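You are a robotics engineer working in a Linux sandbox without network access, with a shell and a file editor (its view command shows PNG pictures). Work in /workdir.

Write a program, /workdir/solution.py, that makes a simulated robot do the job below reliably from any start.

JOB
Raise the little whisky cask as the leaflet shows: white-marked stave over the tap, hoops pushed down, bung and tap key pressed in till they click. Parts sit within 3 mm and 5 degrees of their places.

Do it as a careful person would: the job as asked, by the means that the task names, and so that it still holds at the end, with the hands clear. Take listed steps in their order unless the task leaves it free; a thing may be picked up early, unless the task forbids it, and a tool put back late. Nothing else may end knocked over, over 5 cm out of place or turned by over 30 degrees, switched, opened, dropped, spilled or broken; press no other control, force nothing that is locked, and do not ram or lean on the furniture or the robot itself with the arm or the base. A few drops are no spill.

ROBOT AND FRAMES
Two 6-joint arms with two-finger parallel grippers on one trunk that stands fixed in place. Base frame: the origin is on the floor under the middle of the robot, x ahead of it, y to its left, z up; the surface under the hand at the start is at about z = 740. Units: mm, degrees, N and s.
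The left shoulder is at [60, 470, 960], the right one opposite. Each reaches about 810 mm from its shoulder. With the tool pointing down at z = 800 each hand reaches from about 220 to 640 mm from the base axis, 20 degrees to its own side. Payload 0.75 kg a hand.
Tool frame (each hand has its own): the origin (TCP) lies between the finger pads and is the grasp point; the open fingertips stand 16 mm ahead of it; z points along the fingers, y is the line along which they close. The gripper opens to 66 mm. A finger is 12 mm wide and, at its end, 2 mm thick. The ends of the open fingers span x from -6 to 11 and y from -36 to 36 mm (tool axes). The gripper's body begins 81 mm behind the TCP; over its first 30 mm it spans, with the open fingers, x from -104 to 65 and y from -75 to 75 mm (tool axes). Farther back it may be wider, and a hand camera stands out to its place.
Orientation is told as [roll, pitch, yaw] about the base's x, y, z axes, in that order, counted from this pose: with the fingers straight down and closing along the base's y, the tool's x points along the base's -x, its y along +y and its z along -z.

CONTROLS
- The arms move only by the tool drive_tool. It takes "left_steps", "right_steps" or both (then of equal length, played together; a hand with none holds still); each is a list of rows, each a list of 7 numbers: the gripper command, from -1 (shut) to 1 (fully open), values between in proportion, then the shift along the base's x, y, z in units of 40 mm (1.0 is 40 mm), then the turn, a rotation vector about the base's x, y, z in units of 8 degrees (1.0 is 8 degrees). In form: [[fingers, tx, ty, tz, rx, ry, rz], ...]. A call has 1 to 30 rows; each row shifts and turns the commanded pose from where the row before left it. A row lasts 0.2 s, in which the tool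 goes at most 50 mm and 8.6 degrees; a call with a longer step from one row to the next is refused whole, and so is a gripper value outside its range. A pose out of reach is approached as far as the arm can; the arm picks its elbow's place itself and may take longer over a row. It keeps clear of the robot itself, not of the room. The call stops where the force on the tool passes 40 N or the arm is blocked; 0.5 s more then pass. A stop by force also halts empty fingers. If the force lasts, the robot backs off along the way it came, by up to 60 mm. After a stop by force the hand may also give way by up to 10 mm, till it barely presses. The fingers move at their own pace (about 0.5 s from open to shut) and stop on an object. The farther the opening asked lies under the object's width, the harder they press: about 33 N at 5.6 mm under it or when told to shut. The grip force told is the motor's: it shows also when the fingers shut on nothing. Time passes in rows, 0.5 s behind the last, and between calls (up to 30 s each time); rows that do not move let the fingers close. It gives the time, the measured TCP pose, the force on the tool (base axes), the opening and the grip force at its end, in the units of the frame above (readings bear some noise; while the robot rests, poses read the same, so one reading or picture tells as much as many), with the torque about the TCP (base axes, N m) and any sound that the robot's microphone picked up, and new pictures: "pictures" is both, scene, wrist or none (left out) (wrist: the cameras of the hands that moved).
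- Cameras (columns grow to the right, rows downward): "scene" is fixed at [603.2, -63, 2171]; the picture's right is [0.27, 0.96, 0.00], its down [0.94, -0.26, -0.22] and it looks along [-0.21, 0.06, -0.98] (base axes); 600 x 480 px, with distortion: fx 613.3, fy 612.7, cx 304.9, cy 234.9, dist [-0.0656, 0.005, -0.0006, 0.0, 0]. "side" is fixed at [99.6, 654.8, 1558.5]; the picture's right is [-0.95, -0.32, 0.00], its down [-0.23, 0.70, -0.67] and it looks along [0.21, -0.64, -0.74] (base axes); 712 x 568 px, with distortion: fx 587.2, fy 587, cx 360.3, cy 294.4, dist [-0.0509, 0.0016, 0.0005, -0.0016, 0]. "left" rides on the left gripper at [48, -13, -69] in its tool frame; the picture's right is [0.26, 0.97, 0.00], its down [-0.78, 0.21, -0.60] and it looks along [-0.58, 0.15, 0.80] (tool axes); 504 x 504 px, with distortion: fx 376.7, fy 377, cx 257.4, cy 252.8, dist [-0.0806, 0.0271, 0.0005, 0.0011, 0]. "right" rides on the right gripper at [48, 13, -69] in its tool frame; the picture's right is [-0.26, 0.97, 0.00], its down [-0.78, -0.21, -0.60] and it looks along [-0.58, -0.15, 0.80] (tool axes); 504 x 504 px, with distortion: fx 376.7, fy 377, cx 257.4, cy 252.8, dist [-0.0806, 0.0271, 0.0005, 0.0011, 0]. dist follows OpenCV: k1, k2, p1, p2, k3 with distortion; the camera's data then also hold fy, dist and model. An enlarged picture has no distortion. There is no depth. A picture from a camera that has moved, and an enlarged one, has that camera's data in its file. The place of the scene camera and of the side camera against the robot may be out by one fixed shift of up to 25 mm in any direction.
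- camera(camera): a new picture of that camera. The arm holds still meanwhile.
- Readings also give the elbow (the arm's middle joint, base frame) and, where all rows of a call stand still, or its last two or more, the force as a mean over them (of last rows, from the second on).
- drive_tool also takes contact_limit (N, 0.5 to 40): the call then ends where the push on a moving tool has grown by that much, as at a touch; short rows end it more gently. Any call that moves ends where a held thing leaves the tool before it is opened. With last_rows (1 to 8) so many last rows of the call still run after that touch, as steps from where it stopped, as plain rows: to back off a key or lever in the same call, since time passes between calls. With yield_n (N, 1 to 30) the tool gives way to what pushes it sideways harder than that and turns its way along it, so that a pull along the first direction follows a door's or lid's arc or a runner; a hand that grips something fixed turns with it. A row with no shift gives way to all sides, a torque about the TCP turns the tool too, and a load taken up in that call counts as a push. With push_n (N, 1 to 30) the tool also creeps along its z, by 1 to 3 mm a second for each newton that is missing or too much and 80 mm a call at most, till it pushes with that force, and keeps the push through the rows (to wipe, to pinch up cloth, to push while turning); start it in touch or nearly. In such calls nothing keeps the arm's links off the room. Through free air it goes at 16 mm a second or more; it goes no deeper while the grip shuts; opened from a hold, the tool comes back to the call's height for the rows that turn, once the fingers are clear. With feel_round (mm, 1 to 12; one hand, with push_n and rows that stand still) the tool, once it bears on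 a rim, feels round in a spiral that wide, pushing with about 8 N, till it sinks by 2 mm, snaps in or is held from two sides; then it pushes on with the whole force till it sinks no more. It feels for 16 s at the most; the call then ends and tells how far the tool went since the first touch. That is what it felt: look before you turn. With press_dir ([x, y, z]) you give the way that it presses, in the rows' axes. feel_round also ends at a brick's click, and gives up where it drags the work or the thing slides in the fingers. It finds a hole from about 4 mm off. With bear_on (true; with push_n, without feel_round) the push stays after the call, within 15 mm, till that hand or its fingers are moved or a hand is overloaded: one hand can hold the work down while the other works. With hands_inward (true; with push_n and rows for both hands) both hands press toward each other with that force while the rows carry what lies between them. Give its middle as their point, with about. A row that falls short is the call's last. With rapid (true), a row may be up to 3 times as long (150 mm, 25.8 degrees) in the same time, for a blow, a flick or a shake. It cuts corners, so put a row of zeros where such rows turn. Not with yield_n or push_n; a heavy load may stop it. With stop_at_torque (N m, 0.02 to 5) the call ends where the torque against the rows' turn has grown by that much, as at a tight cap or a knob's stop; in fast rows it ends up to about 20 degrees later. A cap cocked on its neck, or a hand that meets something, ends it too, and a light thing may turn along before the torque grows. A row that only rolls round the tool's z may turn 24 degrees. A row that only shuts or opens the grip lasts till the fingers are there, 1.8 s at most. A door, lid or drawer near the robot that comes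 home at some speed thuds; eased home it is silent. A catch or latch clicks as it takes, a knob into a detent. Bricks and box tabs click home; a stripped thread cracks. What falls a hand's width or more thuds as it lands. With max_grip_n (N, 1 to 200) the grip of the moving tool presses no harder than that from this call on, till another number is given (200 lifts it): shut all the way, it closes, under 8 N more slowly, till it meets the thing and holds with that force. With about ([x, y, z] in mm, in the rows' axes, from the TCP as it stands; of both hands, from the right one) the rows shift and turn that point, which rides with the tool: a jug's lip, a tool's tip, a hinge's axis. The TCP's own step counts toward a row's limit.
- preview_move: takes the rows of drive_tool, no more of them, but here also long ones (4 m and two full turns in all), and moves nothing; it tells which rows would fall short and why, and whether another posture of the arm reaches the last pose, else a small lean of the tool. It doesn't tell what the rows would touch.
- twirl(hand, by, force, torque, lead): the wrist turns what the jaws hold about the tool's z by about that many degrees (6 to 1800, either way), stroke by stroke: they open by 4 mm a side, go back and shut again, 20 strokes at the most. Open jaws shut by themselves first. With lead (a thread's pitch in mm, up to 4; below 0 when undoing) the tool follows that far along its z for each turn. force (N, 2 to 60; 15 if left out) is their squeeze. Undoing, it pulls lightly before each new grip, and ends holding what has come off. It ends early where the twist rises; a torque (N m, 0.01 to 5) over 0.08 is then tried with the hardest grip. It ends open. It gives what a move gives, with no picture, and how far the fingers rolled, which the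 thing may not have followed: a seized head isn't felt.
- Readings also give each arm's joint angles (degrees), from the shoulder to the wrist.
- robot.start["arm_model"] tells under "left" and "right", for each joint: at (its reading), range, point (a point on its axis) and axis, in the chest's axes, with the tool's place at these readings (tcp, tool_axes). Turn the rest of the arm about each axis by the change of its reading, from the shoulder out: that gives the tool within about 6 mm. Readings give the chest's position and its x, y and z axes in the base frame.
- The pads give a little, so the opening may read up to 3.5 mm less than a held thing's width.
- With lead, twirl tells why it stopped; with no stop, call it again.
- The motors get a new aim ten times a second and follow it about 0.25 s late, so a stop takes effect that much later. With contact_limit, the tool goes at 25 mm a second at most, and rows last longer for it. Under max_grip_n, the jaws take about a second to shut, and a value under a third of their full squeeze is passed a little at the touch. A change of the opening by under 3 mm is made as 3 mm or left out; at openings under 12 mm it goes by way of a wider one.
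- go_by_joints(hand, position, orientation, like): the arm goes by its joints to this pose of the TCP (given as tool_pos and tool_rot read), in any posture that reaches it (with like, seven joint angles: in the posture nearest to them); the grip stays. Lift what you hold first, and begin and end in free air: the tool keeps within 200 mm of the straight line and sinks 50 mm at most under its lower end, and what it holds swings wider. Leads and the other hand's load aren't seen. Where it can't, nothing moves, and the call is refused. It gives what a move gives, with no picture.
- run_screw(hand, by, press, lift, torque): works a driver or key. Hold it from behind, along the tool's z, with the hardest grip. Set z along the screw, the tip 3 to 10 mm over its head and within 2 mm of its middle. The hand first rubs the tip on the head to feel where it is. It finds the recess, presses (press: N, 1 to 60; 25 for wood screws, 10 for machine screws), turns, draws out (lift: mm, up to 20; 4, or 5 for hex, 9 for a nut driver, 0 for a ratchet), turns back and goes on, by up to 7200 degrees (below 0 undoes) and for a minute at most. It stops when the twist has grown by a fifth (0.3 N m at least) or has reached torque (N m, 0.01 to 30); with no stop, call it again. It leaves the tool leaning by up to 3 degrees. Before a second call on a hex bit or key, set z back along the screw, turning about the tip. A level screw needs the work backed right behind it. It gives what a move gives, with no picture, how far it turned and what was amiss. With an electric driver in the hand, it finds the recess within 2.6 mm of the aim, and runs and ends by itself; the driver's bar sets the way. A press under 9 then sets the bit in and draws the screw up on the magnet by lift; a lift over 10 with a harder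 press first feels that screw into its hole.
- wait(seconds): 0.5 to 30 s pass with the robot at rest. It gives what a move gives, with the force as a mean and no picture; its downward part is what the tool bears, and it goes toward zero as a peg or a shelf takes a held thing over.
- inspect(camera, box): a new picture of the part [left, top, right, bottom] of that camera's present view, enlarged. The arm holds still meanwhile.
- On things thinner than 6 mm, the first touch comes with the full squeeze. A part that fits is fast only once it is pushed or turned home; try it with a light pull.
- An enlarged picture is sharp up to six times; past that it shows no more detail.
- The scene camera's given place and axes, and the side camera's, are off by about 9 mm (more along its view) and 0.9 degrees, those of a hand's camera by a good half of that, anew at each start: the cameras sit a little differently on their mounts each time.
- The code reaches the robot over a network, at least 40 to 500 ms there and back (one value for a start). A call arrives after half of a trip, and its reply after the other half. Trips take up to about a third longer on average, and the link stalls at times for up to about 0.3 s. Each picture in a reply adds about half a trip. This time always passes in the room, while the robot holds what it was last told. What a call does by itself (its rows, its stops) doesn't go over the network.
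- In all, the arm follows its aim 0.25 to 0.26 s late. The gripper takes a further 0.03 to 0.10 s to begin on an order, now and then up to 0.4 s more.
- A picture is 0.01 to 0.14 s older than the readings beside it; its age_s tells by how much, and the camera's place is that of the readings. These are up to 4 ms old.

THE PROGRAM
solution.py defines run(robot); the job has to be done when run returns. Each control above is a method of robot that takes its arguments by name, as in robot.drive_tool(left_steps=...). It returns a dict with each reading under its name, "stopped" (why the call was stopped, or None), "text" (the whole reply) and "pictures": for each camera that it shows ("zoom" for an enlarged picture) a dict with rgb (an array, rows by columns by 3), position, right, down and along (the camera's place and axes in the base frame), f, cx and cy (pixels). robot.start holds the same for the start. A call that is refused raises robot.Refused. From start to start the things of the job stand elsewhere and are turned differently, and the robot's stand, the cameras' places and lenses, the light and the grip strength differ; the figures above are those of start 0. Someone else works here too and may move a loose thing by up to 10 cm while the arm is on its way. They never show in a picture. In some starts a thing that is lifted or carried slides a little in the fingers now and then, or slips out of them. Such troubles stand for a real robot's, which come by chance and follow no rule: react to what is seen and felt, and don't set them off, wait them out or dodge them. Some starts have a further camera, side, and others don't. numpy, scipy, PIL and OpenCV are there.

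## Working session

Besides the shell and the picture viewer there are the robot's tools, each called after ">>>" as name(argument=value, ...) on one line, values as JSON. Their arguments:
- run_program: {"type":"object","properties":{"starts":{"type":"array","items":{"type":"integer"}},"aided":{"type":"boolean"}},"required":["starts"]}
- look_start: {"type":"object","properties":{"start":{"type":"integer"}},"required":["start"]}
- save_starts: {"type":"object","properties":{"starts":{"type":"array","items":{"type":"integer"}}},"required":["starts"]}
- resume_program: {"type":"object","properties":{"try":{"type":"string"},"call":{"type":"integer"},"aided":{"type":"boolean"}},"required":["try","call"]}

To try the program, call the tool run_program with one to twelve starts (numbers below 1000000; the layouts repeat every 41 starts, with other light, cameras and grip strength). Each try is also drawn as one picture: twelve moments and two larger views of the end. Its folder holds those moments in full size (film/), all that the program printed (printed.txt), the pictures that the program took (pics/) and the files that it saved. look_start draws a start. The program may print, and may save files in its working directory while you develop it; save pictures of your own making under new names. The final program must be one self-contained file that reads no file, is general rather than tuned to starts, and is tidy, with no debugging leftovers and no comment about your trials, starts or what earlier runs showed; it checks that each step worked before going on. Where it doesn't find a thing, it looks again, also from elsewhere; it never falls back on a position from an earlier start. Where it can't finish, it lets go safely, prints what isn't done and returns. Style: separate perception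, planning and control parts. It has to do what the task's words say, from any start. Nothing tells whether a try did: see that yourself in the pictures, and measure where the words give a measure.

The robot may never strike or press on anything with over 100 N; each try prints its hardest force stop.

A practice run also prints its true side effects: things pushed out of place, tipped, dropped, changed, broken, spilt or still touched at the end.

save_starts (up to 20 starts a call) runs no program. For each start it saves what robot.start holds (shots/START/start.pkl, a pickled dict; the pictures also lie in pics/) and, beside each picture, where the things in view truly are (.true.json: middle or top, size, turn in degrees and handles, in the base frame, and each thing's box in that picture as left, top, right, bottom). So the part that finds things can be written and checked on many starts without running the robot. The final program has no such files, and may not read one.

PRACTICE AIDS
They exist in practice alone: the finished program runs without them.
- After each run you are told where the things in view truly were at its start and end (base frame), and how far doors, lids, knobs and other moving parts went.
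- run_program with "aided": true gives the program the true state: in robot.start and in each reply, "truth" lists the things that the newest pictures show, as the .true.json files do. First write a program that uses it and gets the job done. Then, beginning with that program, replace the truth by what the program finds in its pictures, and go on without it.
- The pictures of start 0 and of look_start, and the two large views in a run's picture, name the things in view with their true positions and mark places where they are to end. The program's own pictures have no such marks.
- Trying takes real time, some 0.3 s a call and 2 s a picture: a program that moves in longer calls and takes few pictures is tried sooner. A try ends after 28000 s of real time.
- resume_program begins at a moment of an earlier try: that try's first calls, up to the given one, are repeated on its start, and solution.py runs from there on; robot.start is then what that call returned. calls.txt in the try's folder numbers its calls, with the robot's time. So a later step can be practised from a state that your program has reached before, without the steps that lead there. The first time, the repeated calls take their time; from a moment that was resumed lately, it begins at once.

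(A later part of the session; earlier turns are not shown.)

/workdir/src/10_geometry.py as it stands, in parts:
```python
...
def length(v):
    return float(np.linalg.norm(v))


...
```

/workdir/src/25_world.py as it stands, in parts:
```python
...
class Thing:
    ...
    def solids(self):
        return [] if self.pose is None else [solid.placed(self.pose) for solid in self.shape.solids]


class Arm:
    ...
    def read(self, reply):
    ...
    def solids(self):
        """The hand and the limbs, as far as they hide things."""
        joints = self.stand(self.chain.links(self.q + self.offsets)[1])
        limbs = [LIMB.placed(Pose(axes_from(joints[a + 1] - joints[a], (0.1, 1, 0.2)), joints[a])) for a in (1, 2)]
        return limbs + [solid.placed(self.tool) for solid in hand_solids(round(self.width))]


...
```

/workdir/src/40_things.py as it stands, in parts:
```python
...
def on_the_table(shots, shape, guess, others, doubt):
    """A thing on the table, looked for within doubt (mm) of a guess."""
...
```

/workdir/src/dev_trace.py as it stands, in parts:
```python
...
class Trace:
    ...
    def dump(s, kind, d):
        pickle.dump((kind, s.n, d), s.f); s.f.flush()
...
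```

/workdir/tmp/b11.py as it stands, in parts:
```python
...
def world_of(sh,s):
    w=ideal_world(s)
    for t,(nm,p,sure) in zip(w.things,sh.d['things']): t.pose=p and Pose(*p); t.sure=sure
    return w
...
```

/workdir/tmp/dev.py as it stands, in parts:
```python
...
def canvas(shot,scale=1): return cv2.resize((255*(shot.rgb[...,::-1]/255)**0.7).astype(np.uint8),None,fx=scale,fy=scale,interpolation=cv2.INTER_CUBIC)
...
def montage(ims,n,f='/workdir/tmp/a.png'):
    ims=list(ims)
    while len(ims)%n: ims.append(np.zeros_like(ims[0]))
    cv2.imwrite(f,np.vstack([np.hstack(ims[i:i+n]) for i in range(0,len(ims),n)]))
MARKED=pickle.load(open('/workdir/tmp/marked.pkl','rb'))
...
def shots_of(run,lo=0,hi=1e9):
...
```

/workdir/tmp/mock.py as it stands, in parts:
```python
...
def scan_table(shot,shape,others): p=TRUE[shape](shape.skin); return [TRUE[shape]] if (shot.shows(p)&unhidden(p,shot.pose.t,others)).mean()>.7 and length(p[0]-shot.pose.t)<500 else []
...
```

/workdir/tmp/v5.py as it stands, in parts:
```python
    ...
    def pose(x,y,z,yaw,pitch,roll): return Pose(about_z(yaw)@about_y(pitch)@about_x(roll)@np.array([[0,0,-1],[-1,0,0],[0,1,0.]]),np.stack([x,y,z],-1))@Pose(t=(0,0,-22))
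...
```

```bash
cd /workdir && cat src/40_things.py
```

```text
# ======================================================================================
# Perception: where the loose things are
# ======================================================================================

class Sighting:
    """A pose read from pictures; support is the share that was found of the count of edges expected there."""

    def __init__(self, pose, support=0.0, count=0, contrast=1.0):
        self.pose, self.support, self.count, self.contrast = pose, support, count, contrast
        self.quality = support - min(0.6 * (1 - contrast), 0.2)
        self.merit = (self.quality - 0.25) * np.sqrt(count)
        self.good = self.quality > 0.5 and self.merit > 1.8


def shifts(*directions):
    return np.array([np.r_[direction, 0, 0, 0] for direction in directions], float)


def swing(axis, pivot=(0, 0, 0)):
    """A turn about an axis through a pivot, as a motion about the origin."""
    return np.r_[np.cross(pivot, axis) * RAD, axis][None]


def match(shots, shape, guess, others, motions, spread, trials=()):
    """Fit a shape near a guess.  Motions are in its own frame; trials are mixes of them to start from."""
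    motions = np.c_[motions[:, :3] @ guess.R.T, motions[:, 3:] @ guess.R.T]
    step = np.zeros(len(motions))
    if len(trials):
        trials, scores = np.pad(trials, ((0, 0), (0, len(motions) - trials.shape[1]))), np.zeros(len(trials))
        for shot in shots:
            edges = seen_edges(shot, [(shape, guess)], others, clipped=False)
            own = moved_edges(guess.inverse(), edges[::1 + len(edges) // 90])
            scores += edge_scores(shot, own, guess.moved(trials @ motions), 2.0)[0]
        step = trials[np.argmax(scores - 0.01 * np.abs(scores).max() * np.linalg.norm(trials / spread, axis=1))]
    for reaches in ((5, 4), (3, 2)):
        pose = guess.moved(step @ motions)
        views = [(shot, moved_edges(guess @ pose.inverse(), seen_edges(shot, [(shape, pose)], others))) for shot in shots]
        fit = fit_edges(views, guess.t, spread, reaches, motions, step)
        step = fit.step
    return Sighting(guess.moved(step @ motions), fit.support, fit.count)


def best_of(sightings):
    return max(sightings, key=lambda sighting: sighting.merit, default=Sighting(None))


def share_on(shot, points, mask):
    """For many groups of points: the share that is in view, and the share of those that falls on the mask."""
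    shown = shot.shows(points)
    columns, rows = np.moveaxis(np.clip(shot.project(points), 0, shot.size - 1).astype(int), -1, 0)
    return shown.mean(1), (shown * mask[rows, columns]).sum(1) / np.maximum(shown.sum(1), 1)


def scan_table(shot, shape, others, count=3):
    """The poses in which a shape most likely lies on the table, going by one picture."""
    guesses = []
    for rest, sketch in shape.rests:
        rest = rest.shifted(-rest(sketch[:, :3]).mean(0) * (1, 1, 0))
        points = rest(sketch[:, :3])
        level, radius = points[:, 2].mean(), np.linalg.norm(points[:, :2], axis=1).max()
        is_round = shape.period < 180 and rest.R[2, 2] > 0.99
        core = points[::6] if is_round and radius > 40 else circle(3, level, 3)[:, :3]
        spots = table_grid(3 if radius > 40 else 2)
        spots = spots[np.linalg.norm(spots - shot.pose.t, axis=1) < 560]
        slack = 7 if len(core) > 3 else 1
        shown, filled = share_on(shot, spots[:, None] + core, cv2.dilate(shot.off_cloth, np.ones((slack, slack), np.uint8)))
        spots = spots[(shown > 0.45) & (filled > 0.8)]
        spots = spots[share_on(shot, spots[:, None] + circle(radius + 12, level, 12)[:, :3], shot.off_cloth * shot.over_table)[1] < 0.65]
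        if len(core) == 3:
            spots = spots[unhidden(spots + level * EZ, shot.pose.t, [*others, *shot.blockers], 3)]
        if len(spots):
            spot, yaw = grid(range(len(spots)), np.arange(0, 360, 360 if is_round else 12 if radius < 40 else 4)).T
            poses = Pose(about_z(yaw), spots[spot.astype(int)])
            scores, shown = edge_scores(shot, sketch, poses @ rest, 2.0)
            scores = scores / np.maximum(shown, 0.7 * len(sketch))
            features = np.c_[poses.t, 12 * poses.R[:, :2, 0]]
            guesses += [(scores[best], poses[best] @ rest) for best in peaks(scores, features, 12, count)]
    return [pose for score, pose in sorted(guesses, key=lambda guess: -guess[0])[:count] if score > 0.15]


def find_leaflet(shots):
    """The pose of the leaflet's foot, from where the cloth ends; None if that is not clear."""
    half = LEAFLET_WIDTH / 2
    paper = line((5, -half, 0), (5, half, 0), 24)[:, :3]
    cloth = np.vstack([paper[1::2] - 10 * EX, grid([5], np.outer((-1, 1), half + np.array([8, 22, 36])).ravel(), [0])])
    area, votes = grid(np.arange(150, 370, 2), np.arange(-450, 450, 2), [0]), 0
    for shot in shots:
        shown = shot.shows(area) & unhidden(area, shot.pose.t, shot.blockers)
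        bare = shot.sample(shot.oddness, shot.project(area).reshape(110, 450, 2)) < 0.025
        votes = votes + shown.reshape(110, 450) * np.where(bare, -2, 1)
    x, y, yaw = grid(np.arange(200, 315, 3), span(180, 8), span(9, 0.75)).T
    poses = Pose(about_z(yaw), np.c_[x, y, 0 * x])
    on_paper, on_cloth = (np.sign(votes)[tuple(((poses(points)[..., :2] - (150, -450)) // 2).astype(int).T)].mean(0)
                          for points in (paper, cloth))
    scores = on_paper - on_cloth
    return poses[scores.argmax()] if scores.max() > 1.3 else None


def contrast(shots, shape, pose, others):
    """Near 1 if the shape's silhouette differs from the cloth and the cloth shows round it."""
    inside, around = [], []
    clouds = [pose(solid.corners) for solid in shape.solids]
    for shot in shots:
        clear = (shot.free > 0) & shot.over_table & ~shot.silhouette([solid.corners for solid in [*others, *shot.blockers]], 2)
        inside += shot.off_cloth[clear & shot.silhouette(clouds)].tolist()
        around += shot.off_cloth[clear & shot.silhouette(clouds, 5) & ~shot.silhouette(clouds, 2)].tolist()
    return np.mean(inside) - np.mean(around) if inside and around else 0.0


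def on_the_table(shots, shape, guess, others, doubt):
    """A thing on the table, looked for within doubt (mm) of a guess."""
    x, y, up = guess.R
    middle = shape.skin.mean(0)
    motions = np.vstack([shifts(x, y), swing(up, middle), shifts(up), swing(x, middle), swing(y, middle)])
    is_round = shape.period < 180 and up[2] > 0.99
    step = max(0.7, doubt / 9)
    trials = grid(span(doubt, step), span(doubt, step), [0] if is_round else span(12, 3))
    found = match([shot.by_hue if shape is KEY else shot for shot in shots], shape, guess, others, motions,
                  (doubt, doubt, 0.01 if is_round else 8, 0.4, 0.2, 0.2), trials)
    return Sighting(found.pose, found.support, found.count, contrast(shots, shape, found.pose, others))


IN_GROOVE = np.vstack([shifts(EX), swing(EX), shifts(EZ, EY), swing(EZ), swing(EY)])


def stave_in_groove(shots, place, others):
    """A stave at its place may lean on the liner as it should, stand upright, lean out, or sit on the rim."""
    spread, trials = (3, 0.6, 0.4, 0.6, 2, 0.15), grid(span(4, 1), span(1, 0.33))
    seated = match(shots, STAVE, stave_seat(place), others, IN_GROOVE, spread, grid(span(4, 1)))
    if seated.support > 0.72 and seated.good:
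        return seated
    guesses = [stave_seat(place, 0, 0.5, lean) for lean in (2.5, 0, -3.5, -7)] + [stave_seat(place, BASE.RIM - BASE.FLOOR, 5, 7.5)]
    other = best_of(match(shots, STAVE, guess, others, IN_GROOVE, spread, trials) for guess in guesses)
    return other if other.support > seated.support + 0.12 and other.merit > seated.merit else seated


def stave_in_slot(shots, guess, others):
    return match(shots, STAVE, guess, others, IN_GROOVE, (0.7, 1.0, 0.3, 0.5, 1.5, 0.2), grid(span(1, 1), span(6, 0.33)))


def on_the_cask(shots, thing, others):
    """A thing at its home, or held up over it, perhaps askew."""
    shape, home = thing.shape, thing.home
    motions = np.vstack([shifts(EZ), swing(EX), swing(EY), swing(EZ), shifts(EX, EY)])
    spread = (4, 5, 5, 8 if shape is KEY else 0.01, 1.5, 1.5)

    def fit(guess, tilt):
        trials = grid(span(5, 1), span(tilt, 1.5), span(tilt, 1.5), span(15 if shape is KEY else 0, 3))
        return match(shots, shape, guess, others, motions, spread, trials)

    heights = np.arange(0, CASK_TOP + 5 - home.t[2] if shape in HOOPS else 17, 8)
    found = best_of(fit(home.shifted(height * EZ), 9 if shape in HOOPS or shape is LID else 0) for height in heights)
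    if shape in HOOPS and found.support < 0.78:
        askew = [Pose(turn(12 * np.cross(EZ, low)), home.t + height * EZ + 2 * low)
                 for low in map(heading, range(0, 360, 45)) for height in (9, 19)]
        found = best_of([found] + [fit(guess, 6) for guess in askew])
    found = best_of([found, fit(found.pose, 1.5)])
    found.pose = max(alike(shape, found.pose), key=lambda pose: pose.R[:, 0] @ thing.pose.R[:, 0])
    return found


def at_rest(shots, thing, others):
    """A resting thing, looked for about where it is believed to be."""
    if thing.on_table:
        return on_the_table(shots, thing.shape, thing.pose, others, 6)
    if thing.shape is not STAVE:
        return on_the_cask(shots, thing, others)
    place = groove_place(thing.pose)
    return stave_in_slot(shots, thing.pose, others) if place is None else stave_in_groove(shots, place, others)


def whiteness(shots, stave):
    """How pale a stave's top is; wood has far less blue than red."""
    top = stave.pose([(x, 0, STAVE.LENGTH) for x in (-6, 0, 6)])
    hues = [shot.sample(shot.hue, shot.project(top)).mean(0) for shot in shots
            if shot.shows(top).all() and unhidden(top, shot.pose.t, shot.blockers).all()]
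    return np.median([hue[2] / hue[0] for hue in hues] or [0])


def in_the_fingers(shots, arm, others):
    """A held thing may have slid along the pads and swung between them; a hoop also droops."""
    x, y, z = arm.grip.R.T
    pad, shape = arm.grip(PAD), arm.held.shape
    lever = np.linalg.norm(shape.skin - pad, axis=1).max()
    droops = shape in HOOPS
    motions = np.vstack([swing(y, pad), shifts(x, z), swing(x, pad), swing(z, pad), shifts(y)])
    spread = (6, 3, 3, 5 if droops else 0.7, 3 if droops else 1.5, 0.6)
    swings = span(15, min(3, 100 / lever))
    if droops:
        trials = grid(span(3, 1.5), [0], [0], span(10, 1)), grid(swings, [0], span(3, 1.5), span(10, 1), span(4, 1))
    else:
        trials = grid(swings), grid(swings, span(6, 1.2), span(6, 1.2))
    swung, slid = (match(shots, shape, arm.held.pose, others, motions, spread, some) for some in trials)
    return slid if slid.support > swung.support + 0.04 else swung
```

```bash
cd /workdir && cat src/70_job.py; cat tmp/dev.py; cat tmp/lg.sh; cat tmp/b11.py | head -40; ls runs | tail -30
```

```text
# ======================================================================================
# The job
# ======================================================================================

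class Cooper:
    def __init__(self, robot):
        self.world = World(robot.start)
        self.hands = {arm: Hand(robot, self.world, arm) for arm in self.world.arms}
        for arm, hand in self.hands.items():
            hand.partner = self.hands[self.world.other(arm)]
        self.lookout = Lookout(self.world, list(self.hands.values()))
        self.marked, self.order = None, []
        world = self.world
        self.to_do = [("finding the cask's stand", self.get_bearings), ("finding the parts", self.find_parts),
                      ("raising the staves", self.raise_staves), ("closing the ring", self.close_ring)]
        self.to_do += [("fitting the " + hoop.name, functools.partial(self.fit_hoop, hoop)) for hoop in world.hoops]
        self.to_do += [("pressing in the " + thing.name, functools.partial(self.press_in, thing))
                       for thing in (world.lid, world.bung, world.key)]

    def get_bearings(self):
        for hand in self.hands.values():
            hand.find_the_bench()
        shots = [shot for hand in reversed(self.hands.values()) for shot in hand.calibrate()]
        self.marked = max(self.world.staves, key=lambda stave: whiteness(shots, stave))
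        foot = find_leaflet(shots)
        if foot is not None:
            self.world.leaflet = leaflet_solid(LEAFLET_WIDTH + 30).placed(foot)

    def find_parts(self):
        world = self.world
        self.lookout.search_table([world.lid, *world.hoops, world.bung, world.key], world.arms[0].tool.t)
        self.order = stave_order(world, self.marked)

    def set_down(self, hand, station):
        """Bring the held thing to a station, with a look at the grip before each try."""
        thing = hand.arm.held
        hand.reach(station.above[0] @ hand.arm.grip)
        for misses in range(6):
            hand.feel()
            if not self.lookout.check_grip(hand) and thing.shape in HOOPS:
                raise Mishap(f"the {thing.name} does not show in the fingers")
            way = varied(self.world, thing, station, misses)
            if hand.lower(way):
                return
            hand.lift(way)
        raise Mishap(f"the {thing.name} does not go down")

    def transfer(self, thing, move):
        """Take a thing and put it at the move's end; if that fails, put it back."""
        hand, thing.pose = self.hands[move.arm], move.start.pose
        try:
            hand.take(thing, move.grip)
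            hand.lift(move.start)
            self.set_down(hand, move.end)
        except Mishap:
            with contextlib.suppress(Mishap):
                if move.arm.held:
                    hand.feel()
                    hand.reach(move.start.above[0] @ move.arm.grip)
                    hand.lower(move.start)
            raise
        finally:
            hand.let_go(move.grip.opening)

    def bring(self, thing, anew=False):
        """Carry a thing to its home, move by move, and see where it is after each."""
        if thing.pose is None:
            self.lookout.find(thing, thing.home)
        for _ in range(9):
            if thing.has_arrived() and not anew:
                return
            moves, anew = route_home(self.world, thing, self.world.arms), False
            if not moves:
                raise Mishap(f"the {thing.name} is out of reach")
            move = moves[0]
            try:
                self.transfer(thing, move)
            except Mishap as mishap:
                print("Trying again:", mishap)
                self.lookout.find(thing, move.start.pose, move.end.pose)
            else:
                if thing.shape is not STAVE or not self.look_after_stave(self.hands[move.arm], thing):
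                    self.lookout.find(thing, move.end.pose, move.start.pose)
        raise Mishap(f"the {thing.name} did not get to its place")

    def look_after_stave(self, hand, stave):
        """See how a stave and its neighbours stand once it is let go; False if it does not show."""
        shots = [hand.look()]
        for other in self.world.staves:
            if other is not stave and other.pose and length(other.pose.t - stave.pose.t) < 45:
                self.lookout.update(shots, other)
        return self.lookout.update(shots, stave)

    def lean_in(self, staves):
        """Push those of the staves onto the liner that stand off it; whether there were any."""
        loose = [stave for stave in staves if stave.stands_off() > 2.5]
        for stave in loose:
            push = leaning_push(self.world, stave)
            if push is None:
                self.bring(stave, anew=True)
            else:
                self.hands[push.arm].push_in(push)
                stave.pose = stave.home
        return bool(loose)

    def raise_staves(self):
        raised = []
        for stave, place in self.order:
            stave.home = stave_seat(place)
            self.bring(stave)
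            raised.append(stave)
            with contextlib.suppress(Mishap):
                self.lean_in(raised)

    def close_ring(self):
        staves = self.world.staves
        for _ in range(4):
            self.lookout.measure_ring(staves)
            astray = [stave for stave in staves if not stave.has_arrived()]
            for stave in astray:
                self.bring(stave)
            if not self.lean_in(staves) and not astray:
                return
        raise Mishap("not all staves lean on the liner")

    def fit_hoop(self, hoop):
        """Drop the hoop over the staves, then drive it down from its highest side, again and again."""
        futile = []
        for _ in range(16):
            self.bring(hoop, anew=len(futile) % 2 == 1 and hoop.over_the_staves().max() > -0.5)
            push = None if hoop.is_home() else driving_push(self.world, hoop, futile)
            if push is None:
                break
            before = hoop.pose
            self.hands[push.arm].push_down(push)
            self.lookout.find(hoop, before)
            futile = futile + [push] if length(before.step_to(hoop.pose)[2:5]) < 1 else []
        if not hoop.is_home(2.6, 4.6):
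            raise Mishap(f"the {hoop.name} does not go down to its place")

    def press_in(self, thing):
        """Set a thing in its hole, then take it anew from above and press it home."""
        for force in (30, 34, 36, 36, 36):
            self.bring(thing)
            if thing.is_home() and (thing.clicked or thing.shape is LID):
                return
            move = pressing_move(self.world, thing)
            if move is None:
                raise Mishap(f"no hand gets to the {thing.name}")
            hand, thing.pose = self.hands[move.arm], move.start.pose
            try:
                hand.take(thing, move.grip)
                hand.press_home(move.end.pose, force)
            finally:
                hand.let_go(move.grip.opening)
            self.lookout.find(thing, thing.pose)
        raise Mishap(f"the {thing.name} does not go home")

    def work(self):
        setbacks = 0
        while self.to_do:
            try:
                self.to_do[0][1]()
                del self.to_do[0]
                setbacks = 0
            except Mishap as mishap:
                setbacks += 1
                if setbacks == 3:
                    print(f"Stopped, as {mishap}. Not done: {', '.join(name for name, _ in self.to_do)}.")
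                    break
        for hand in self.hands.values():
            with contextlib.suppress(Mishap):
                hand.move(PARKED)


def run(robot):
    Cooper(robot).work()
import os,glob,pickle,json,time,sys
os.environ['OMP_NUM_THREADS']='1'; os.environ['OPENBLAS_NUM_THREADS']='1'
for f in sorted(glob.glob('/workdir/src/[0-9]*.py')): exec(compile(open(f).read(),f,'exec'))
np.set_printoptions(precision=2,suppress=True,linewidth=200)
def start_of(s): return pickle.load(open(f'/workdir/shots/{s%41}/start.pkl','rb'))
def canvas(shot,scale=1): return cv2.resize((255*(shot.rgb[...,::-1]/255)**0.7).astype(np.uint8),None,fx=scale,fy=scale,interpolation=cv2.INTER_CUBIC)
def dots(im,uv,scale=1,col=(0,255,255)):
    for p in uv:
        q=((p+.5)*scale-.5)
        if abs(q).max()<5000: cv2.circle(im,(int(round(q[0]*8)),int(round(q[1]*8))),6,col,-1,cv2.LINE_AA,3)
    return im
def montage(ims,n,f='/workdir/tmp/a.png'):
    ims=list(ims)
    while len(ims)%n: ims.append(np.zeros_like(ims[0]))
    cv2.imwrite(f,np.vstack([np.hstack(ims[i:i+n]) for i in range(0,len(ims),n)]))
MARKED=pickle.load(open('/workdir/tmp/marked.pkl','rb'))
LAYOUTS={}
for _s,_m in sorted(MARKED.items()): LAYOUTS.setdefault(tuple(_m),_s)
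def ideal_world(s):
    w=World(start_of(s))
    for a in w.arms: a.stand=standing(*(MARKED[s%41]-(11,135.9)),TABLE).inverse(); a.mount=a.chain.tool(a.q).inverse()@Shot(start_of(s)['pictures'][a.hand]).pose
    return w
def load(run):
    out=[]
    with open(glob.glob(f'/workdir/runs/{run}')[0]+'/log.pkl','rb') as f:
        try:
            while True: out.append(pickle.load(f))
        except (EOFError,pickle.UnpicklingError): pass
    return out
def shots_of(run,lo=0,hi=1e9):
    res=[]
    for kind,n,d in load(run):
        if kind=='shot' and lo<=n<=hi:
            if 'jpg' in d:
                sh=Shot(dict(d['pic'],rgb=cv2.imdecode(d['jpg'],1)[...,::-1])); sh.pose=Pose(*d['pose']); cover_fingers(sh,Pose(*d['tool']),d['width']); sh.blockers=[Solid(c,p.astype(float)) for c,p in d['blockers']]
            else: sh=Shot(d['pic']); sh.pose=Pose(*d['pose']); sh.free=np.unpackbits(d['free'])[:504*504].reshape(504,504)
            sh.d=d; sh.n=n; res.append(sh)
    return res
def topview(shots,z=5,box=(-230,280,-400,400),res=1.0):
    xs=np.arange(box[1],box[0],-res); ys=np.arange(box[3],box[2],-res); P=grid(xs,ys,[z]); best=np.zeros(len(P)); out=np.zeros((len(P),3),np.uint8)
    for sh in shots:
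        ok=sh.shows(P); sol=FIXTURE_SOLIDS+[STAVE.solids[0].placed(Pose(*p)) for n,p,_ in sh.d['things'] if n=='stave' and p]
        ok[ok]=unhidden(P[ok],sh.pose.t,[s for s in sol]); d=P-sh.pose.t; w=ok*(-d[:,2])/np.linalg.norm(d,axis=1)**3; take=w>best
        uv=np.round(sh.project(P[take])).astype(int); out[take]=canvas(sh)[uv[:,1],uv[:,0]]; best[take]=w[take]
    return out.reshape(len(xs),len(ys),3)
def zooms_of(run):
    res=collections.defaultdict(list)
    for kind,n,d in load(run):
        if kind=='zoom': sh=Shot(d['pic']); sh.pose=Pose(*d['pose']); sh.d=d; res[d['name']].append(sh)
    return res
def small(im,k): return cv2.resize(im,(k,k),interpolation=cv2.INTER_AREA)
def pfit(shots,model,p0,reaches=(14,10,7,5,4,3,3),sd=3,slack=.4,show=True):
    """model(p,eye)->visible edges (bench frame); each view may shift a bit"""
    p=np.r_[p0,np.zeros(3*len(shots))].astype(float); n=len(p0); prior=np.r_[np.broadcast_to(1/np.array(sd,float),n),np.full(3*len(shots),3/slack)]; q0=p.copy()
    for reach in reaches:
        rows=[];rhs=[]
        for i,sh in enumerate(shots):
            def f(p): e,_=model(p[:n],sh); e=e.copy(); e[:,:3]+=p[n+3*i:n+3*i+3]; return e
            e=f(p); vis=model(p[:n],sh)[1]&sh.shows(e[:,:3]); px,nr=sh.edge_normals(e); off,found=sh.find_edges(px,nr,reach,1.0); ok=vis&found
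            J=np.stack([((sh.project(f(p+.01*d)[:,:3])-px)*nr).sum(1)*100 if k<n or 0<=k-n-3*i<3 else np.zeros(len(e)) for k,d in enumerate(np.eye(len(p)))],1)
            rows.append(J[ok]); rhs.append(off[ok])
        J=np.vstack(rows); b=np.concatenate(rhs); d=np.zeros(len(p))
        for sc in (reach,reach/2,reach/3,reach/4):
            w=1/(1+((b-J@d)/sc)**2)**2; d=np.linalg.solve(J.T@(J*w[:,None])+np.diag(prior**2),J.T@(w*b)-prior**2*(p-q0))
        p+=d
    ims=[]
    for i,sh in enumerate(shots):
        e,vis=model(p[:n],sh); ims.append(dots(canvas(sh),sh.project(e[vis,:3]+p[n+3*i:n+3*i+3])))
    if show: print(p[:n].round(2),'support',(np.abs(b-J@d)<1.5).mean().round(2),'shifts',np.linalg.norm(p[n:].reshape(-1,3),axis=1).round(1))
    return p[:n],ims
def lathe_model(rings,solids,x,y,sh,sides=()):
    eye=sh.pose.t-(x,y,0); e=np.vstack([circle(r,z,48) for r,z in rings]+[flanks(r,a,b,eye,6) for r,a,b in sides]); vis=unhidden(e[:,:3],eye,solids); e[:,:2]+=(x,y); return e,vis
#!/bin/bash
# lg.sh RUN FROM TO [regex to drop]
grep -v "${4:-look\|travel\|   line\|settle\|pressing}" /workdir/runs/$1/log.txt | awk -v a=$2 -v b=$3 '$1>=a && $1<=b {$2=""; print}' | sed 's/TRUE-seen/T/; s/, /,/g; s/ c 1.00//' | cut -c1-150
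exec(open('/workdir/tmp/dev.py').read())
def world_of(sh,s):
    w=ideal_world(s)
    for t,(nm,p,sure) in zip(w.things,sh.d['things']): t.pose=p and Pose(*p); t.sure=sure
    return w
if __name__=='__main__':
  for s in map(int,sys.argv[1:]):
    L=[l.split() for l in open(f'/workdir/runs/017_start{s}/log.txt') if 'at_rest small hoop 2' in l]; ns=[int(l[0]) for l in L][:6]
    S=shots_of(f'017_start{s}',ns[0]-6,ns[-1]); off=np.r_[MARKED[s]-(11,135.9),740]
    for n,l in zip(ns,L):
        shots=[x for x in S if x.n<=n][-2:]; w=world_of(shots[-1],s); t=w.hoops[2]; t.pose=t.home; t0=time.time()
        f=on_the_cask(shots,t,w.solids([t])); tr=[x for x in shots[-1].d['truth'] if 'small' in x['name']]
        print(s,n,'old',l[7],'new %.2f'%f.support,f.count,f.pose.t.round(1),'tilt %.0f'%angle_between(f.pose.R[:,2],EZ),tr and ((tr[0]['centre']-off-f.pose(7*EZ)).round(1),tr[0]['tilt']),'%.1fs'%(time.time()-t0))
015_start2
015_start3
015_start7
016_start2
017_start0
017_start1
017_start10
017_start14
017_start2
017_start21
017_start3
017_start32
017_start4
017_start5
017_start6
017_start7
018_start32
019_start32
020_start0
020_start1
020_start10
020_start11
020_start12
020_start3
020_start32
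020_start4
020_start5
020_start7
020_start8
020_start9
```

```bash
cd /workdir && cat src/dev_trace.py; cat src/25_world.py
```

```text
# ---------------- dev only ----------------
import faulthandler, pickle, time, traceback, os, sys, glob
LIMIT = 5400
class Trace:
    def __init__(s, robot):
        s.robot, s.start, s.Refused, s.n, s.t = robot, robot.start, robot.Refused, 0, robot.start['time_s']
        s.f = open('log.pkl', 'wb'); s.txt = open('log.txt', 'w'); s.t0 = time.time(); s.truth = robot.start.get('truth'); s.last = robot.start
    def dump(s, kind, d):
        pickle.dump((kind, s.n, d), s.f); s.f.flush()
    def note(s, *a):
        print(f'{s.n:4d} {s.t:6.1f}', *a, file=s.txt, flush=True)
    def __getattr__(s, name):
        def f(**k):
            if time.time() - s.t0 > LIMIT - 60: raise SystemExit('dev time limit')
            r = getattr(s.robot, name)(**k); s.n += 1; s.t = r.get('time_s', s.t); s.last = r
            if r.get('pictures'): s.truth = r.get('truth')
            s.dump('call', dict(name=name, args=k, reply={a: b for a, b in r.items() if a not in ('pictures', 'truth', 'text')}))
            if r.get('stopped'): s.note('STOPPED', r['stopped'])
            extra = [l for l in r['text'].split('\n') if not l.startswith(('left_', 'right_', 'time_s', 'chest', 'left joints', 'right joints', 'truth')) and 'pics/' not in l and l.strip() not in ('', 'taken')]
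            if extra: s.note('TEXT', ' | '.join(extra)[:300])
            if PRESSING: h = PRESSING[0]; s.note('   pressing', r[h + '_tool_pos'], 'F', r[h + '_ft_force'], 'w', r[h + '_gripper_width'])
            return r
        return f
TR = JOB = None; PRESSING = []
def note(*a):
    if TR: TR.note(*a)
def P_(p): return None if p is None else (p.R.copy(), p.t.copy())
def wrap_(cls, name, before=None, after=None):
    old = getattr(cls, name) if cls else globals()[name]
    @functools.wraps(old)
    def new(self, *a, **k):
        if before: before(self, *a, **k)
        r = old(self, *a, **k)
        if after: after(self, r, *a, **k)
        return r
    setattr(cls, name, new) if cls else globals().update({name: new})
def r1(v): return np.round(v, 1).tolist()
def nm(t): return t.name + (str(JOB.world.staves.index(t)) + '>' + str(t.home and groove_place(t.home)) if t.shape is STAVE else '')
def sg(s): return f'sup {s.support:.2f} n {s.count} c {s.contrast:.2f}' + ('' if s.good else ' BAD')
def where(t, p):
    if p is None: return None
    if t.home is not None and p.t[2] > 45: return 'home' + str(r1(Pose().step_to(max(alike(t.shape, t.home), key=lambda h: h.R[:, 0] @ p.R[:, 0]).inverse() @ p)))
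    return str(r1(p.t)) + f' yaw {azimuth_of(p.R[:, 0]):.0f} tilt {angle_between(p.R[:, 2], EZ):.0f}'
def truth_of(t, p):
    if not TR.truth or p is None or getattr(JOB, 'off', None) is None: return ''
    h = {STAVE: 70, LID: 17}.get(t.shape, 7); c = p(h * EZ)
    ts = [x for x in TR.truth if t.name in x['name']]
    if not ts: return ''
    x = min(ts, key=lambda x: length(x['centre'] - JOB.off - c))
    return f"TRUE-seen {r1(x['centre'] - JOB.off - c)} tilt {x['tilt']}"
def _shot(self, shot, *a, **k):
    shot.n = TR.n; shot.told = shot.pose; shot.pic = self.servo.reply['pictures'][self.arm.hand]
def _sight(self, ok, shot, *a, **k):
    arm = self.arm
    note('  look', arm.hand, ok, 'miss', r1(length(shot.told((0, 0, 200)) - shot.pose((0, 0, 200)))), 'doubt', r1(self.calibration.doubt(arm.q)[0]))
    jpg = cv2.imencode('.jpg', shot.rgb[..., ::-1], [cv2.IMWRITE_JPEG_QUALITY, 94, cv2.IMWRITE_JPEG_SAMPLING_FACTOR, cv2.IMWRITE_JPEG_SAMPLING_FACTOR_444])[1]
    TR.dump('shot', dict(hand=arm.hand, pic=dict(shot.pic, rgb=None), jpg=jpg, pose=P_(shot.pose), told=P_(shot.told), tool=P_(arm.tool), q=arm.q, width=arm.width, ok=ok,
        blockers=[(b.corners.astype('f4'), b.planes.astype('f4')) for b in shot.blockers], grips=[P_(a.grip) for a in self.world.arms],
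        things=[(t.name, P_(t.pose), t.sure) for t in self.world.things], held=[a.held and self.world.things.index(a.held) for a in self.world.arms], truth=TR.truth))
wrap_(Hand, 'shoot', after=_shot); wrap_(Hand, 'sight', after=_sight)
def _line(self, r, tool, *a, **k): note('   line', self.arm.hand, 'err', r1(tool.step_to(self.arm.tool)[:3]), 'F', self.reply[self.arm.hand + '_ft_force'], 'w', self.arm.width)
def _settle(self, r, tool, *a, **k): note('   settle', 'err', r1(tool.step_to(self.arm.tool)))
def _travel(self, r, P, *a, **k): note('   travel', self.arm.hand, 'err', r1(self.arm.tool_at(P).step_to(self.arm.tool)[:3]), 'q', np.round(self.arm.q).astype(int).tolist())
wrap_(Servo, 'line', after=_line); wrap_(Servo, 'settle', after=_settle); wrap_(Hand, 'move', after=_travel)
wrap_(Servo, 'shut', after=lambda s, r: note('  shut', s.arm.width))
wrap_(Servo, 'press', before=lambda s, f, p, *a: (PRESSING.append(s.arm.hand), note(' PRESS', r1(f), 'at', r1(s.arm.tool(p)), 'r', r1(length(s.arm.tool(p)[:2])), *map(r1, a))),
      after=lambda s, r, f, p, *a: (PRESSING.clear(), note(' pressed to', r1(s.arm.tool(p)), 'r', r1(length(s.arm.tool(p)[:2])), 'click', s.clicked)))
wrap_(Hand, 'take', before=lambda s, t, g: note('TAKE', s.arm.hand, nm(t), 'grip', [x is g for x in grips_for(t.shape)].index(True), 'slant', round(angle_between((t.pose @ g.pose).R[:, 2], -EZ)), where(t, t.pose)))
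wrap_(Hand, 'lower', after=lambda s, r, st, *a: note(' lowered', r, r1(st.pose.step_to(s.arm.held.pose))))
for _n in ('push_in', 'push_down'):
    wrap_(Hand, _n, before=lambda s, p, n=_n: note(n.upper(), p.kind, s.arm.hand, 'az', round(azimuth_of(p.outward)), 'slant', round(angle_between(p.tool.R[:, 2], -EZ)), 'r', r1(length(p.point[:2])), 'z', r1(p.point[2]), 'depth', r1(p.depth)))
wrap_(None, 'at_rest', after=lambda shots, s, t, o: note(' at_rest', nm(t), len(shots), sg(s), where(t, s.pose), truth_of(t, s.pose)))
wrap_(None, 'in_the_fingers', after=lambda shots, s, arm, o: note(' in_fingers', len(shots), sg(s), r1(Pose().step_to(arm.held.pose.inverse() @ s.pose)), truth_of(arm.held, s.pose)))
def _picked(self, r, shot, things):
    for t in things:
        if t.pose is not None: note('FOUND', nm(t), where(t, t.pose), truth_of(t, t.pose))
wrap_(Lookout, 'pick_out', after=_picked)
wrap_(Lookout, 'search_table', before=lambda s, things, *a: note('SEARCH', [nm(t) for t in things]))
wrap_(None, 'find_leaflet', after=lambda s, p: note('LEAFLET', p and r1(p.t)))
wrap_(Mishap, '__init__', before=lambda s, *a: note('MISHAP', *a))
class Pk(pickle.Pickler):
    def persistent_id(s, o):
        if isinstance(o, Trace): return 'TR'
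        if isinstance(o, dict) and 'text' in o: return 'None'
        if isinstance(o, type) and globals().get(o.__name__) is o and o.__module__ == Pose.__module__: return o.__name__
        if isinstance(o, Shape):
            for k, v in globals().items():
                if v is o: return k
                if isinstance(v, (list, tuple)) and k.isupper():
                    for i, x in enumerate(v):
                        if x is o: return f'{k}[{i}]'
class Upk(pickle.Unpickler):
    def persistent_load(s, k): return eval(k)
def ck_name(r): return 'ck_' + '_'.join(f'{x:.0f}' for x in r['left_tool_pos'] + r['right_tool_pos']) + '.pkl'
def checkpoint(job, label):
    with open(ck_name(TR.last), 'wb') as f: Pk(f).dump(job)
    note('CHECKPOINT', label)
def restore(start):
    here = np.array(start['left_tool_pos'] + start['right_tool_pos'])
    best = min(glob.glob('/workdir/runs/*/ck_*_*.pkl'), key=lambda f: (round(length(np.array(os.path.basename(f)[3:-4].split('_'), float) - here) / 4), f))
    note('RESTORED', best)
    return Upk(open(best, 'rb')).load()
class Steps(list):
    def __delitem__(s, k):
        list.__delitem__(s, k)
        if s:
            hand = next(iter(JOB.hands.values())); hand.servo.call('wait', seconds=0.5); checkpoint(JOB, 'before ' + s[0][0])
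def dev_work(job): job.work()
if os.path.exists('/workdir/src/dev_extra.py'): exec(open('/workdir/src/dev_extra.py').read())
def run(robot):
    global TR, JOB
    faulthandler.dump_traceback_later(LIMIT, exit=True, file=open('hang.txt', 'w'))
    TR = Trace(robot)
    try:
        if TR.t > 1: JOB = restore(TR.start)
        else:
            JOB = Cooper(TR); JOB.to_do = Steps(JOB.to_do)
            JOB.off = next((np.r_[np.array(t['centre'][:2]) - (11, 135.9), 740] for t in TR.start.get('truth', ()) if 'marked' in t['name']), None)
        dev_work(JOB)
    except BaseException: note(traceback.format_exc()); print(traceback.format_exc()[-400:])
    print('calls', TR.n, 'sim', TR.t, 'real', round(time.time() - TR.t0))
    faulthandler.cancel_dump_traceback_later()

# ======================================================================================
# What is known of the bench and the arms
# ======================================================================================
# The bench's frame has its origin on the table under the cask's axis; the tap points along -x.

BASE_POSE = standing(0, 0, 0, 180)
RACK_POSE = standing(11.0, 135.9, 0)
HOLDER_POSE = standing(-15.6, -305.6, 0)
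FIXTURES = [(BASE, BASE_POSE), (RACK, RACK_POSE), (HOLDER, HOLDER_POSE)]
FIXTURE_SOLIDS = [solid.placed(pose) for shape, pose in FIXTURES for solid in shape.solids]
TABLE_CORNER = np.array([-196.0, -366.0])
LOOSE_LAYER = block(-900, 900, -900, 900, -200, 42)
KEEP_OUT = [block(-160, 700, 395, 1200, 0, 150), block(120, 700, -500, -315, 365, 560), block(420, 900, -900, 1200, 0, 900)]
PLATE = block(-500, 117, -700, 700, -400, -126.5)
LEAFLET_WIDTH = 425.0
LIMB = drum(45, -30, 330, sides=8)
BALLS_PER_LIMB = 7
ARM_BASE_RADIUS = 130.0
LEAN = 5.0
CASK_TOP = 202.3


def stave_seat(place, lift=0.0, out=0.0, lean=LEAN):
    """A stave's pose at one of the twelve places, counted from the tap; lift goes along the liner."""
    inner_edge = Pose(about_x(-lean), (0, -BASE.FOOT_APOTHEM - out + lift * np.tan(LEAN * RAD), BASE.FLOOR + lift))
    return standing(0, 0, 0, 270 + 30 * place) @ inner_edge @ Pose(t=(0, -STAVE.THICKNESS / 2, 0))


def leaflet_solid(width):
    return Solid([(x, y, z) for y in (-width / 2, width / 2) for x, z in ((-6, 0), (150, 330), (300, 330), (300, 0))])


def alike(shape, pose):
    """The poses that look the same as this one."""
    return [pose @ Pose(about_z(angle)) for angle in range(0, 360, shape.period)]


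def table_grid(spacing):
    return grid(np.arange(-200, 265, spacing), np.arange(-372, 405, spacing), [0])


def cask_radius(z):
    return 66.03 - (z - BASE.FLOOR) * np.tan(LEAN * RAD)


def groove_place(pose):
    """The place at which a stave with this pose stands, or None if it is not at the groove."""
    if length(pose.t[:2]) < 80 and pose.t[2] > 50 and pose.R[2, 2] > 0.9:
        return round((azimuth_of(pose.t) - 180) / 30) % 12
    return None


class Thing:
    """A loose part and the pose in which it is to end.  Its pose is None while nobody knows where it is."""

    def __init__(self, name, shape, home=None, pose=None):
        self.name, self.shape, self.home, self.pose = name, shape, home, pose
        self.sure, self.clicked = pose is not None, False

    @property
    def centre(self):
        return self.pose(self.shape.skin.mean(0))

    @property
    def on_table(self):
        return self.centre[2] < 45

    def has_arrived(self):
        """Whether it is at its home, but for being pushed the last of the way."""
        offset = self.home.local(self.pose.t)
        if self.shape is STAVE:
            return groove_place(self.pose) is not None and abs(offset[0]) < 3.5 and length(offset[1:]) < 5
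        if self.shape in HOOPS:
            rim = self.over_the_staves()
            return length(offset[:2]) < 12 and not self.on_table and rim.mean() < -0.8 and rim.max() < 1.5
        return length(offset[:2]) < 4 and abs(offset[2]) < (3 if self.shape is LID else 14) and self.pose.R[2, 2] > 0.98

    def over_the_staves(self):
        """How high points of a hoop's lower edge are over the staves' tops."""
        return self.pose(circle(self.shape.radius, 0, 12)[:, :3])[:, 2] - CASK_TOP

    def stands_off(self):
        """How far a stave's upper part is from the liner."""
        return STAVE.CHEST[1] - self.home.local(self.pose(STAVE.CHEST))[1]

    def is_home(self, height=1.5, angle=3.3):
        """Whether it sits at its place, with something to spare."""
        offset = self.home.inverse() @ self.pose
        twist = abs(wrap(azimuth_of(offset.R[:, 0]), 180)) if self.shape is KEY else 0
        return self.has_arrived() and offset.t[2] < height and max(twist, angle_between(offset.R[:, 2], EZ)) < angle

    def solids(self):
        return [] if self.pose is None else [solid.placed(self.pose) for solid in self.shape.solids]


class Arm:
    """One arm: its readings, what it holds, and the calibration that turns readings into true poses."""

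    def __init__(self, hand, start):
        self.hand, self.chain = hand, Chain(hand, start)
        self.offsets, self.mount, self.stand = np.zeros(6), Pose(), standing(-400, 0, -TABLE)
        self.held, self.grip = None, None
        self.read(start)

    def read(self, reply):
        told = self.chain.joints_of(reply[self.hand + "_joint angles"])
        pose = pose_from_reading(reply[self.hand + "_tool_pos"], reply[self.hand + "_tool_rot"])
        J, weights = self.chain.jacobian(told), np.array([0.1, 0.1, 0.1, 1, 1, 1])
        self.q = told + np.linalg.solve(J.T * weights @ J + np.eye(6), J.T * weights @ self.chain.tool(told).step_to(pose))
        self.width = reply[self.hand + "_gripper_width"]
        if self.held:
            self.held.pose = self.tool @ self.grip.inverse()

    @property
    def tool(self):
        return self.tool_at(self.q)

    def tool_at(self, q):
        return self.stand @ self.chain.tool(q + self.offsets)

    def jacobian(self, point=(0, 0, 0)):
        """The step over the bench of a point of the tool's frame, for one degree of each joint."""
        return np.kron(np.eye(2), self.stand.R) @ self.chain.jacobian(self.q + self.offsets, self.stand.local(self.tool(point)))

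    def joints_for(self, tool, spare=0.0):
        """The readings that go with a tool pose; not numbers unless all joints have that much to spare."""
        q = self.chain.solve(self.stand.inverse() @ tool) - self.offsets
        usable = ((q > JOINT_LOW + spare) & (q < JOINT_HIGH - spare)).all(-1, keepdims=True)
        return np.where(usable, q, np.nan)

    def balls(self, q, width, load=()):
        """Centres and radii of balls that stand for the arm, the hand and points that it carries."""
        tool, joints, _ = self.chain.links(q + self.offsets)
        hand = np.vstack([hand_balls(round(width)), np.c_[np.reshape(load, (-1, 3)), np.zeros(len(load))]])
        share = np.linspace(0, 1, BALLS_PER_LIMB)[:, None]
        limbs = [joints[..., [a], :] * (1 - share) + joints[..., [a + 1], :] * share for a in (1, 2)]
        centres = np.concatenate([tool(hand[:, :3])] + limbs, -2)
        return self.stand(centres), np.r_[hand[:, 3], np.full(2 * BALLS_PER_LIMB, 42.0)]

    def solids(self):
        """The hand and the limbs, as far as they hide things."""
        joints = self.stand(self.chain.links(self.q + self.offsets)[1])
        limbs = [LIMB.placed(Pose(axes_from(joints[a + 1] - joints[a], (0.1, 1, 0.2)), joints[a])) for a in (1, 2)]
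        return limbs + [solid.placed(self.tool) for solid in hand_solids(round(self.width))]


class World:
    """The arms and the parts.  A grip is the tool's pose in the frame of the thing it holds."""

    def __init__(self, start):
        self.arms = [Arm(hand, start) for hand in HANDS]
        self.staves = [Thing("stave", STAVE, pose=RACK_POSE @ RACK.slot(index)) for index in range(12)]
        self.hoops = [Thing(size + " hoop", shape, standing(0, 0, z))
                      for size, shape, z in zip(("large", "medium", "small"), HOOPS, (95.7, 135.7, 175.5))]
        self.lid = Thing("lid", LID, standing(0, 0, CASK_TOP - LID.UNDERSIDE))
        self.bung = Thing("bung", BUNG, self.lid.home.shifted((LID.TOP - BUNG.SHANK + 1.2) * EZ))
        self.key = Thing("tap key", KEY, standing(-BASE.TAP_X, 0, BASE.TAP_TOP - KEY.SHANK, 90))
        self.loose = self.hoops + [self.lid, self.bung, self.key]
        self.things = self.staves + self.loose
        self.leaflet = leaflet_solid(720).placed(standing(215, 0, 0))

    def other(self, arm):
        return self.arms[1 - self.arms.index(arm)]

    def shoulders(self):
        return np.array([arm.stand(arm.chain.shoulder) for arm in self.arms])

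    def solids(self, without=()):
        left, right = self.shoulders()
        plate = PLATE.placed(Pose(axes_from(EZ, left - right), (left + right) / 2))
        parts = [solid for thing in self.things if thing not in without for solid in thing.solids()]
        return FIXTURE_SOLIDS + [plate, self.leaflet] + parts
```

```bash
cd /workdir && ls runs/020_start9 runs/020_start12; grep -n "FOUND\|SEARCH" runs/020_start9/log.txt runs/020_start12/log.txt | cut -c1-170; cat > tmp/p1.py <<'E'
exec(open('/workdir/tmp/b11.py').read().split("if __name__")[0])
ims=[]
for s,n in ((9,31),(12,94)):
    S=[x for x in shots_of(f'020_start{s}',0,n)][-2:]
    for x in S: ims.append(canvas(x))
montage(ims,2)
E
timeout 300 python3 tmp/p1.py
```

```text
runs/020_start12:
calls.txt
ck_234_84_908_280_-470_1149.pkl
ck_284_68_1043_280_-470_1149.pkl
ck_350_140_975_226_131_962.pkl
ck_390_164_999_318_6_997.pkl
ck_483_337_928_500_47_950.pkl
ck_488_252_1058_278_-471_1150.pkl
film
film.png
hang.txt
log.pkl
log.txt
pics
printed.txt
solution.py

runs/020_start9:
calls.txt
ck_267_-17_1081_280_-469_1151.pkl
ck_280_471_1151_385_-53_1062.pkl
ck_355_72_1012_405_-112_966.pkl
ck_356_17_983_213_58_947.pkl
ck_386_85_972_428_-114_929.pkl
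ck_546_3_960_443_-354_830.pkl
film
film.png
hang.txt
log.pkl
log.txt
pics
printed.txt
solution.py
runs/020_start9/log.txt:22:  23   59.7 SEARCH ['lid', 'large hoop', 'medium hoop', 'small hoop', 'bung', 'tap key']
runs/020_start9/log.txt:31:  31   73.0 FOUND lid [-119.2, 143.3, 0.2] yaw 0 tilt 0 TRUE-seen [0.1, -0.4, -0.2] tilt 0
runs/020_start9/log.txt:32:  31   73.0 FOUND large hoop [-111.8, -189.5, 0.3] yaw 0 tilt 0 TRUE-seen [0.8, 0.4, -0.3] tilt 0
runs/020_start9/log.txt:33:  31   73.0 FOUND small hoop [-121.5, 144.4, 0.0] yaw -0 tilt 0 TRUE-seen [-0.5, 171.5, -0.0] tilt 0
runs/020_start9/log.txt:64:  61  119.5 FOUND medium hoop [71.5, -178.8, 0.1] yaw 0 tilt 0 TRUE-seen [0.5, 0.7, -0.1] tilt 0
runs/020_start9/log.txt:65:  61  119.5 FOUND tap key [98.2, -319.7, 12.5] yaw 112 tilt 103 
runs/020_start9/log.txt:72:  67  130.0 FOUND bung [37.4, -351.5, -0.1] yaw 0 tilt 0 
runs/020_start12/log.txt:26:  29   79.3 SEARCH ['lid', 'large hoop', 'medium hoop', 'small hoop', 'bung', 'tap key']
runs/020_start12/log.txt:33:  35   90.1 FOUND lid [-92.9, 149.2, -0.0] yaw -0 tilt 0 TRUE-seen [-0.1, 0.7, 0.0] tilt 0
runs/020_start12/log.txt:46:  47  112.1 FOUND medium hoop [103.2, -159.3, 0.1] yaw -0 tilt 0 TRUE-seen [-0.2, 1.2, -0.1] tilt 0
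runs/020_start12/log.txt:55:  55  129.0 FOUND large hoop [-95.4, -165.4, 0.1] yaw -0 tilt 0 TRUE-seen [0.4, 1.3, -0.1] tilt 0
runs/020_start12/log.txt:56:  55  129.0 FOUND tap key [-153.1, -263.6, 12.5] yaw 59 tilt 103 
runs/020_start12/log.txt:94:  94  216.5 FOUND small hoop [-93.9, 150.6, 0.0] yaw 0 tilt 0 TRUE-seen [-1.1, 154.3, -0.0] tilt 0
```

View /workdir/tmp/a.png

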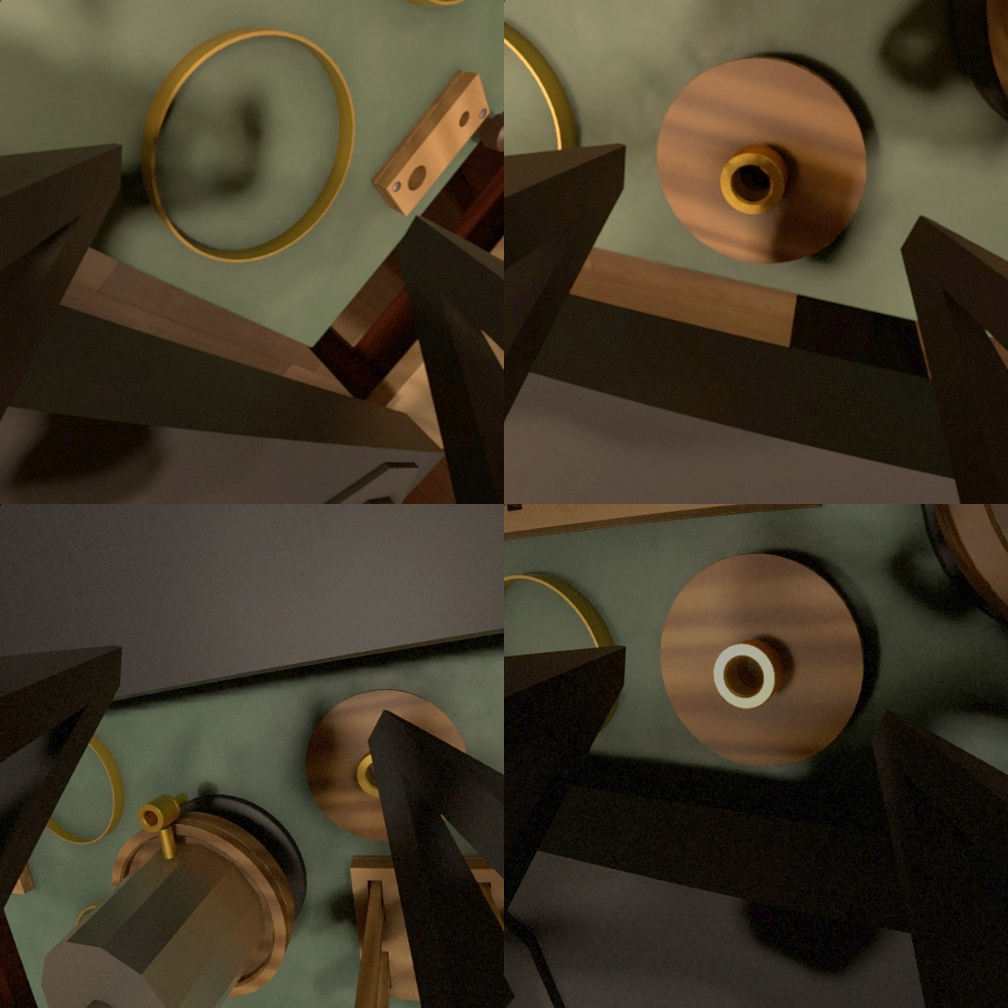

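```bash
cd /workdir && ls -la runs/*/log.pkl | awk '{print $5,$9}' | tail -30; cat > tmp/p2.py <<'E'
exec(open('/workdir/tmp/b11.py').read().split("if __name__")[0])
import re
rows=[]
for run in sys.argv[2:]:
    s=int(run.split('start')[1]); L=open(f'/workdir/runs/{run}/log.txt').read().split('\n')
    a=next(int(l.split()[0]) for l in L if 'SEARCH' in l); b=next(int(l.split()[0]) for l in L if 'CHECKPOINT before raising' in l)
    S=shots_of(run,a,b+40); last=[x for x in S if x.n>b][0]; S=[x for x in S if x.n<=b]
    wl=world_of(last,s); true={t.name:t.centre for t in wl.loose if t.pose}
    off=np.r_[MARKED[s]-(11,135.9),740]
    for x in S:
        for t in x.d['truth'] or []:
            for nm in true:
                if nm in t['name'] and nm not in('bung','tap key'): true[nm]=t['centre']-off
    for x in S:
        w=world_of(x,s)
        for t in w.loose: t.pose=None
        others=w.solids()
        for t in w.loose:
            for g in scan_table(x,t.shape,others):
                f=on_the_table([x],t.shape,g,others,3); c=f.pose(t.shape.skin.mean(0))
                near=min(true,key=lambda k:length((true[k]-c)[:2])); d=length((true[near]-c)[:2])
                rows.append((run,x.n,t.name,near if d<12 else '-',d,f.support,f.count,f.contrast,f.quality,f.merit,f.good,length(c-x.pose.t),c))
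pickle.dump(rows,open(sys.argv[1],'wb'))
E
(timeout 560 python3 tmp/p2.py tmp/p2a.pkl 020_start0 020_start1 020_start3 020_start4 020_start9 020_start5 &
timeout 560 python3 tmp/p2.py tmp/p2b.pkl 020_start7 020_start8 020_start10 020_start11 020_start12 020_start32; wait); ls -la tmp/p2*.pkl
```

```text
2934 runs/015_start2/log.pkl
3336 runs/015_start3/log.pkl
10557649 runs/015_start7/log.pkl
9935635 runs/016_start2/log.pkl
16067639 runs/017_start0/log.pkl
12065131 runs/017_start1/log.pkl
22147209 runs/017_start10/log.pkl
23619510 runs/017_start14/log.pkl
15784968 runs/017_start2/log.pkl
15170047 runs/017_start21/log.pkl
23197725 runs/017_start3/log.pkl
5218759 runs/017_start32/log.pkl
21067133 runs/017_start4/log.pkl
20870595 runs/017_start5/log.pkl
22593445 runs/017_start6/log.pkl
8958883 runs/017_start7/log.pkl
0 runs/018_start32/log.pkl
0 runs/019_start32/log.pkl
14239950 runs/020_start0/log.pkl
12778096 runs/020_start1/log.pkl
15499070 runs/020_start10/log.pkl
13312245 runs/020_start11/log.pkl
12122179 runs/020_start12/log.pkl
13479765 runs/020_start3/log.pkl
14651364 runs/020_start32/log.pkl
13694803 runs/020_start4/log.pkl
14683417 runs/020_start5/log.pkl
13102605 runs/020_start7/log.pkl
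12384265 runs/020_start8/log.pkl
9678113 runs/020_start9/log.pkl
-rw-r--r-- 1 agent agent 263349 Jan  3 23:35 tmp/p2a.pkl
-rw-r--r-- 1 agent agent 293128 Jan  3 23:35 tmp/p2b.pkl
```

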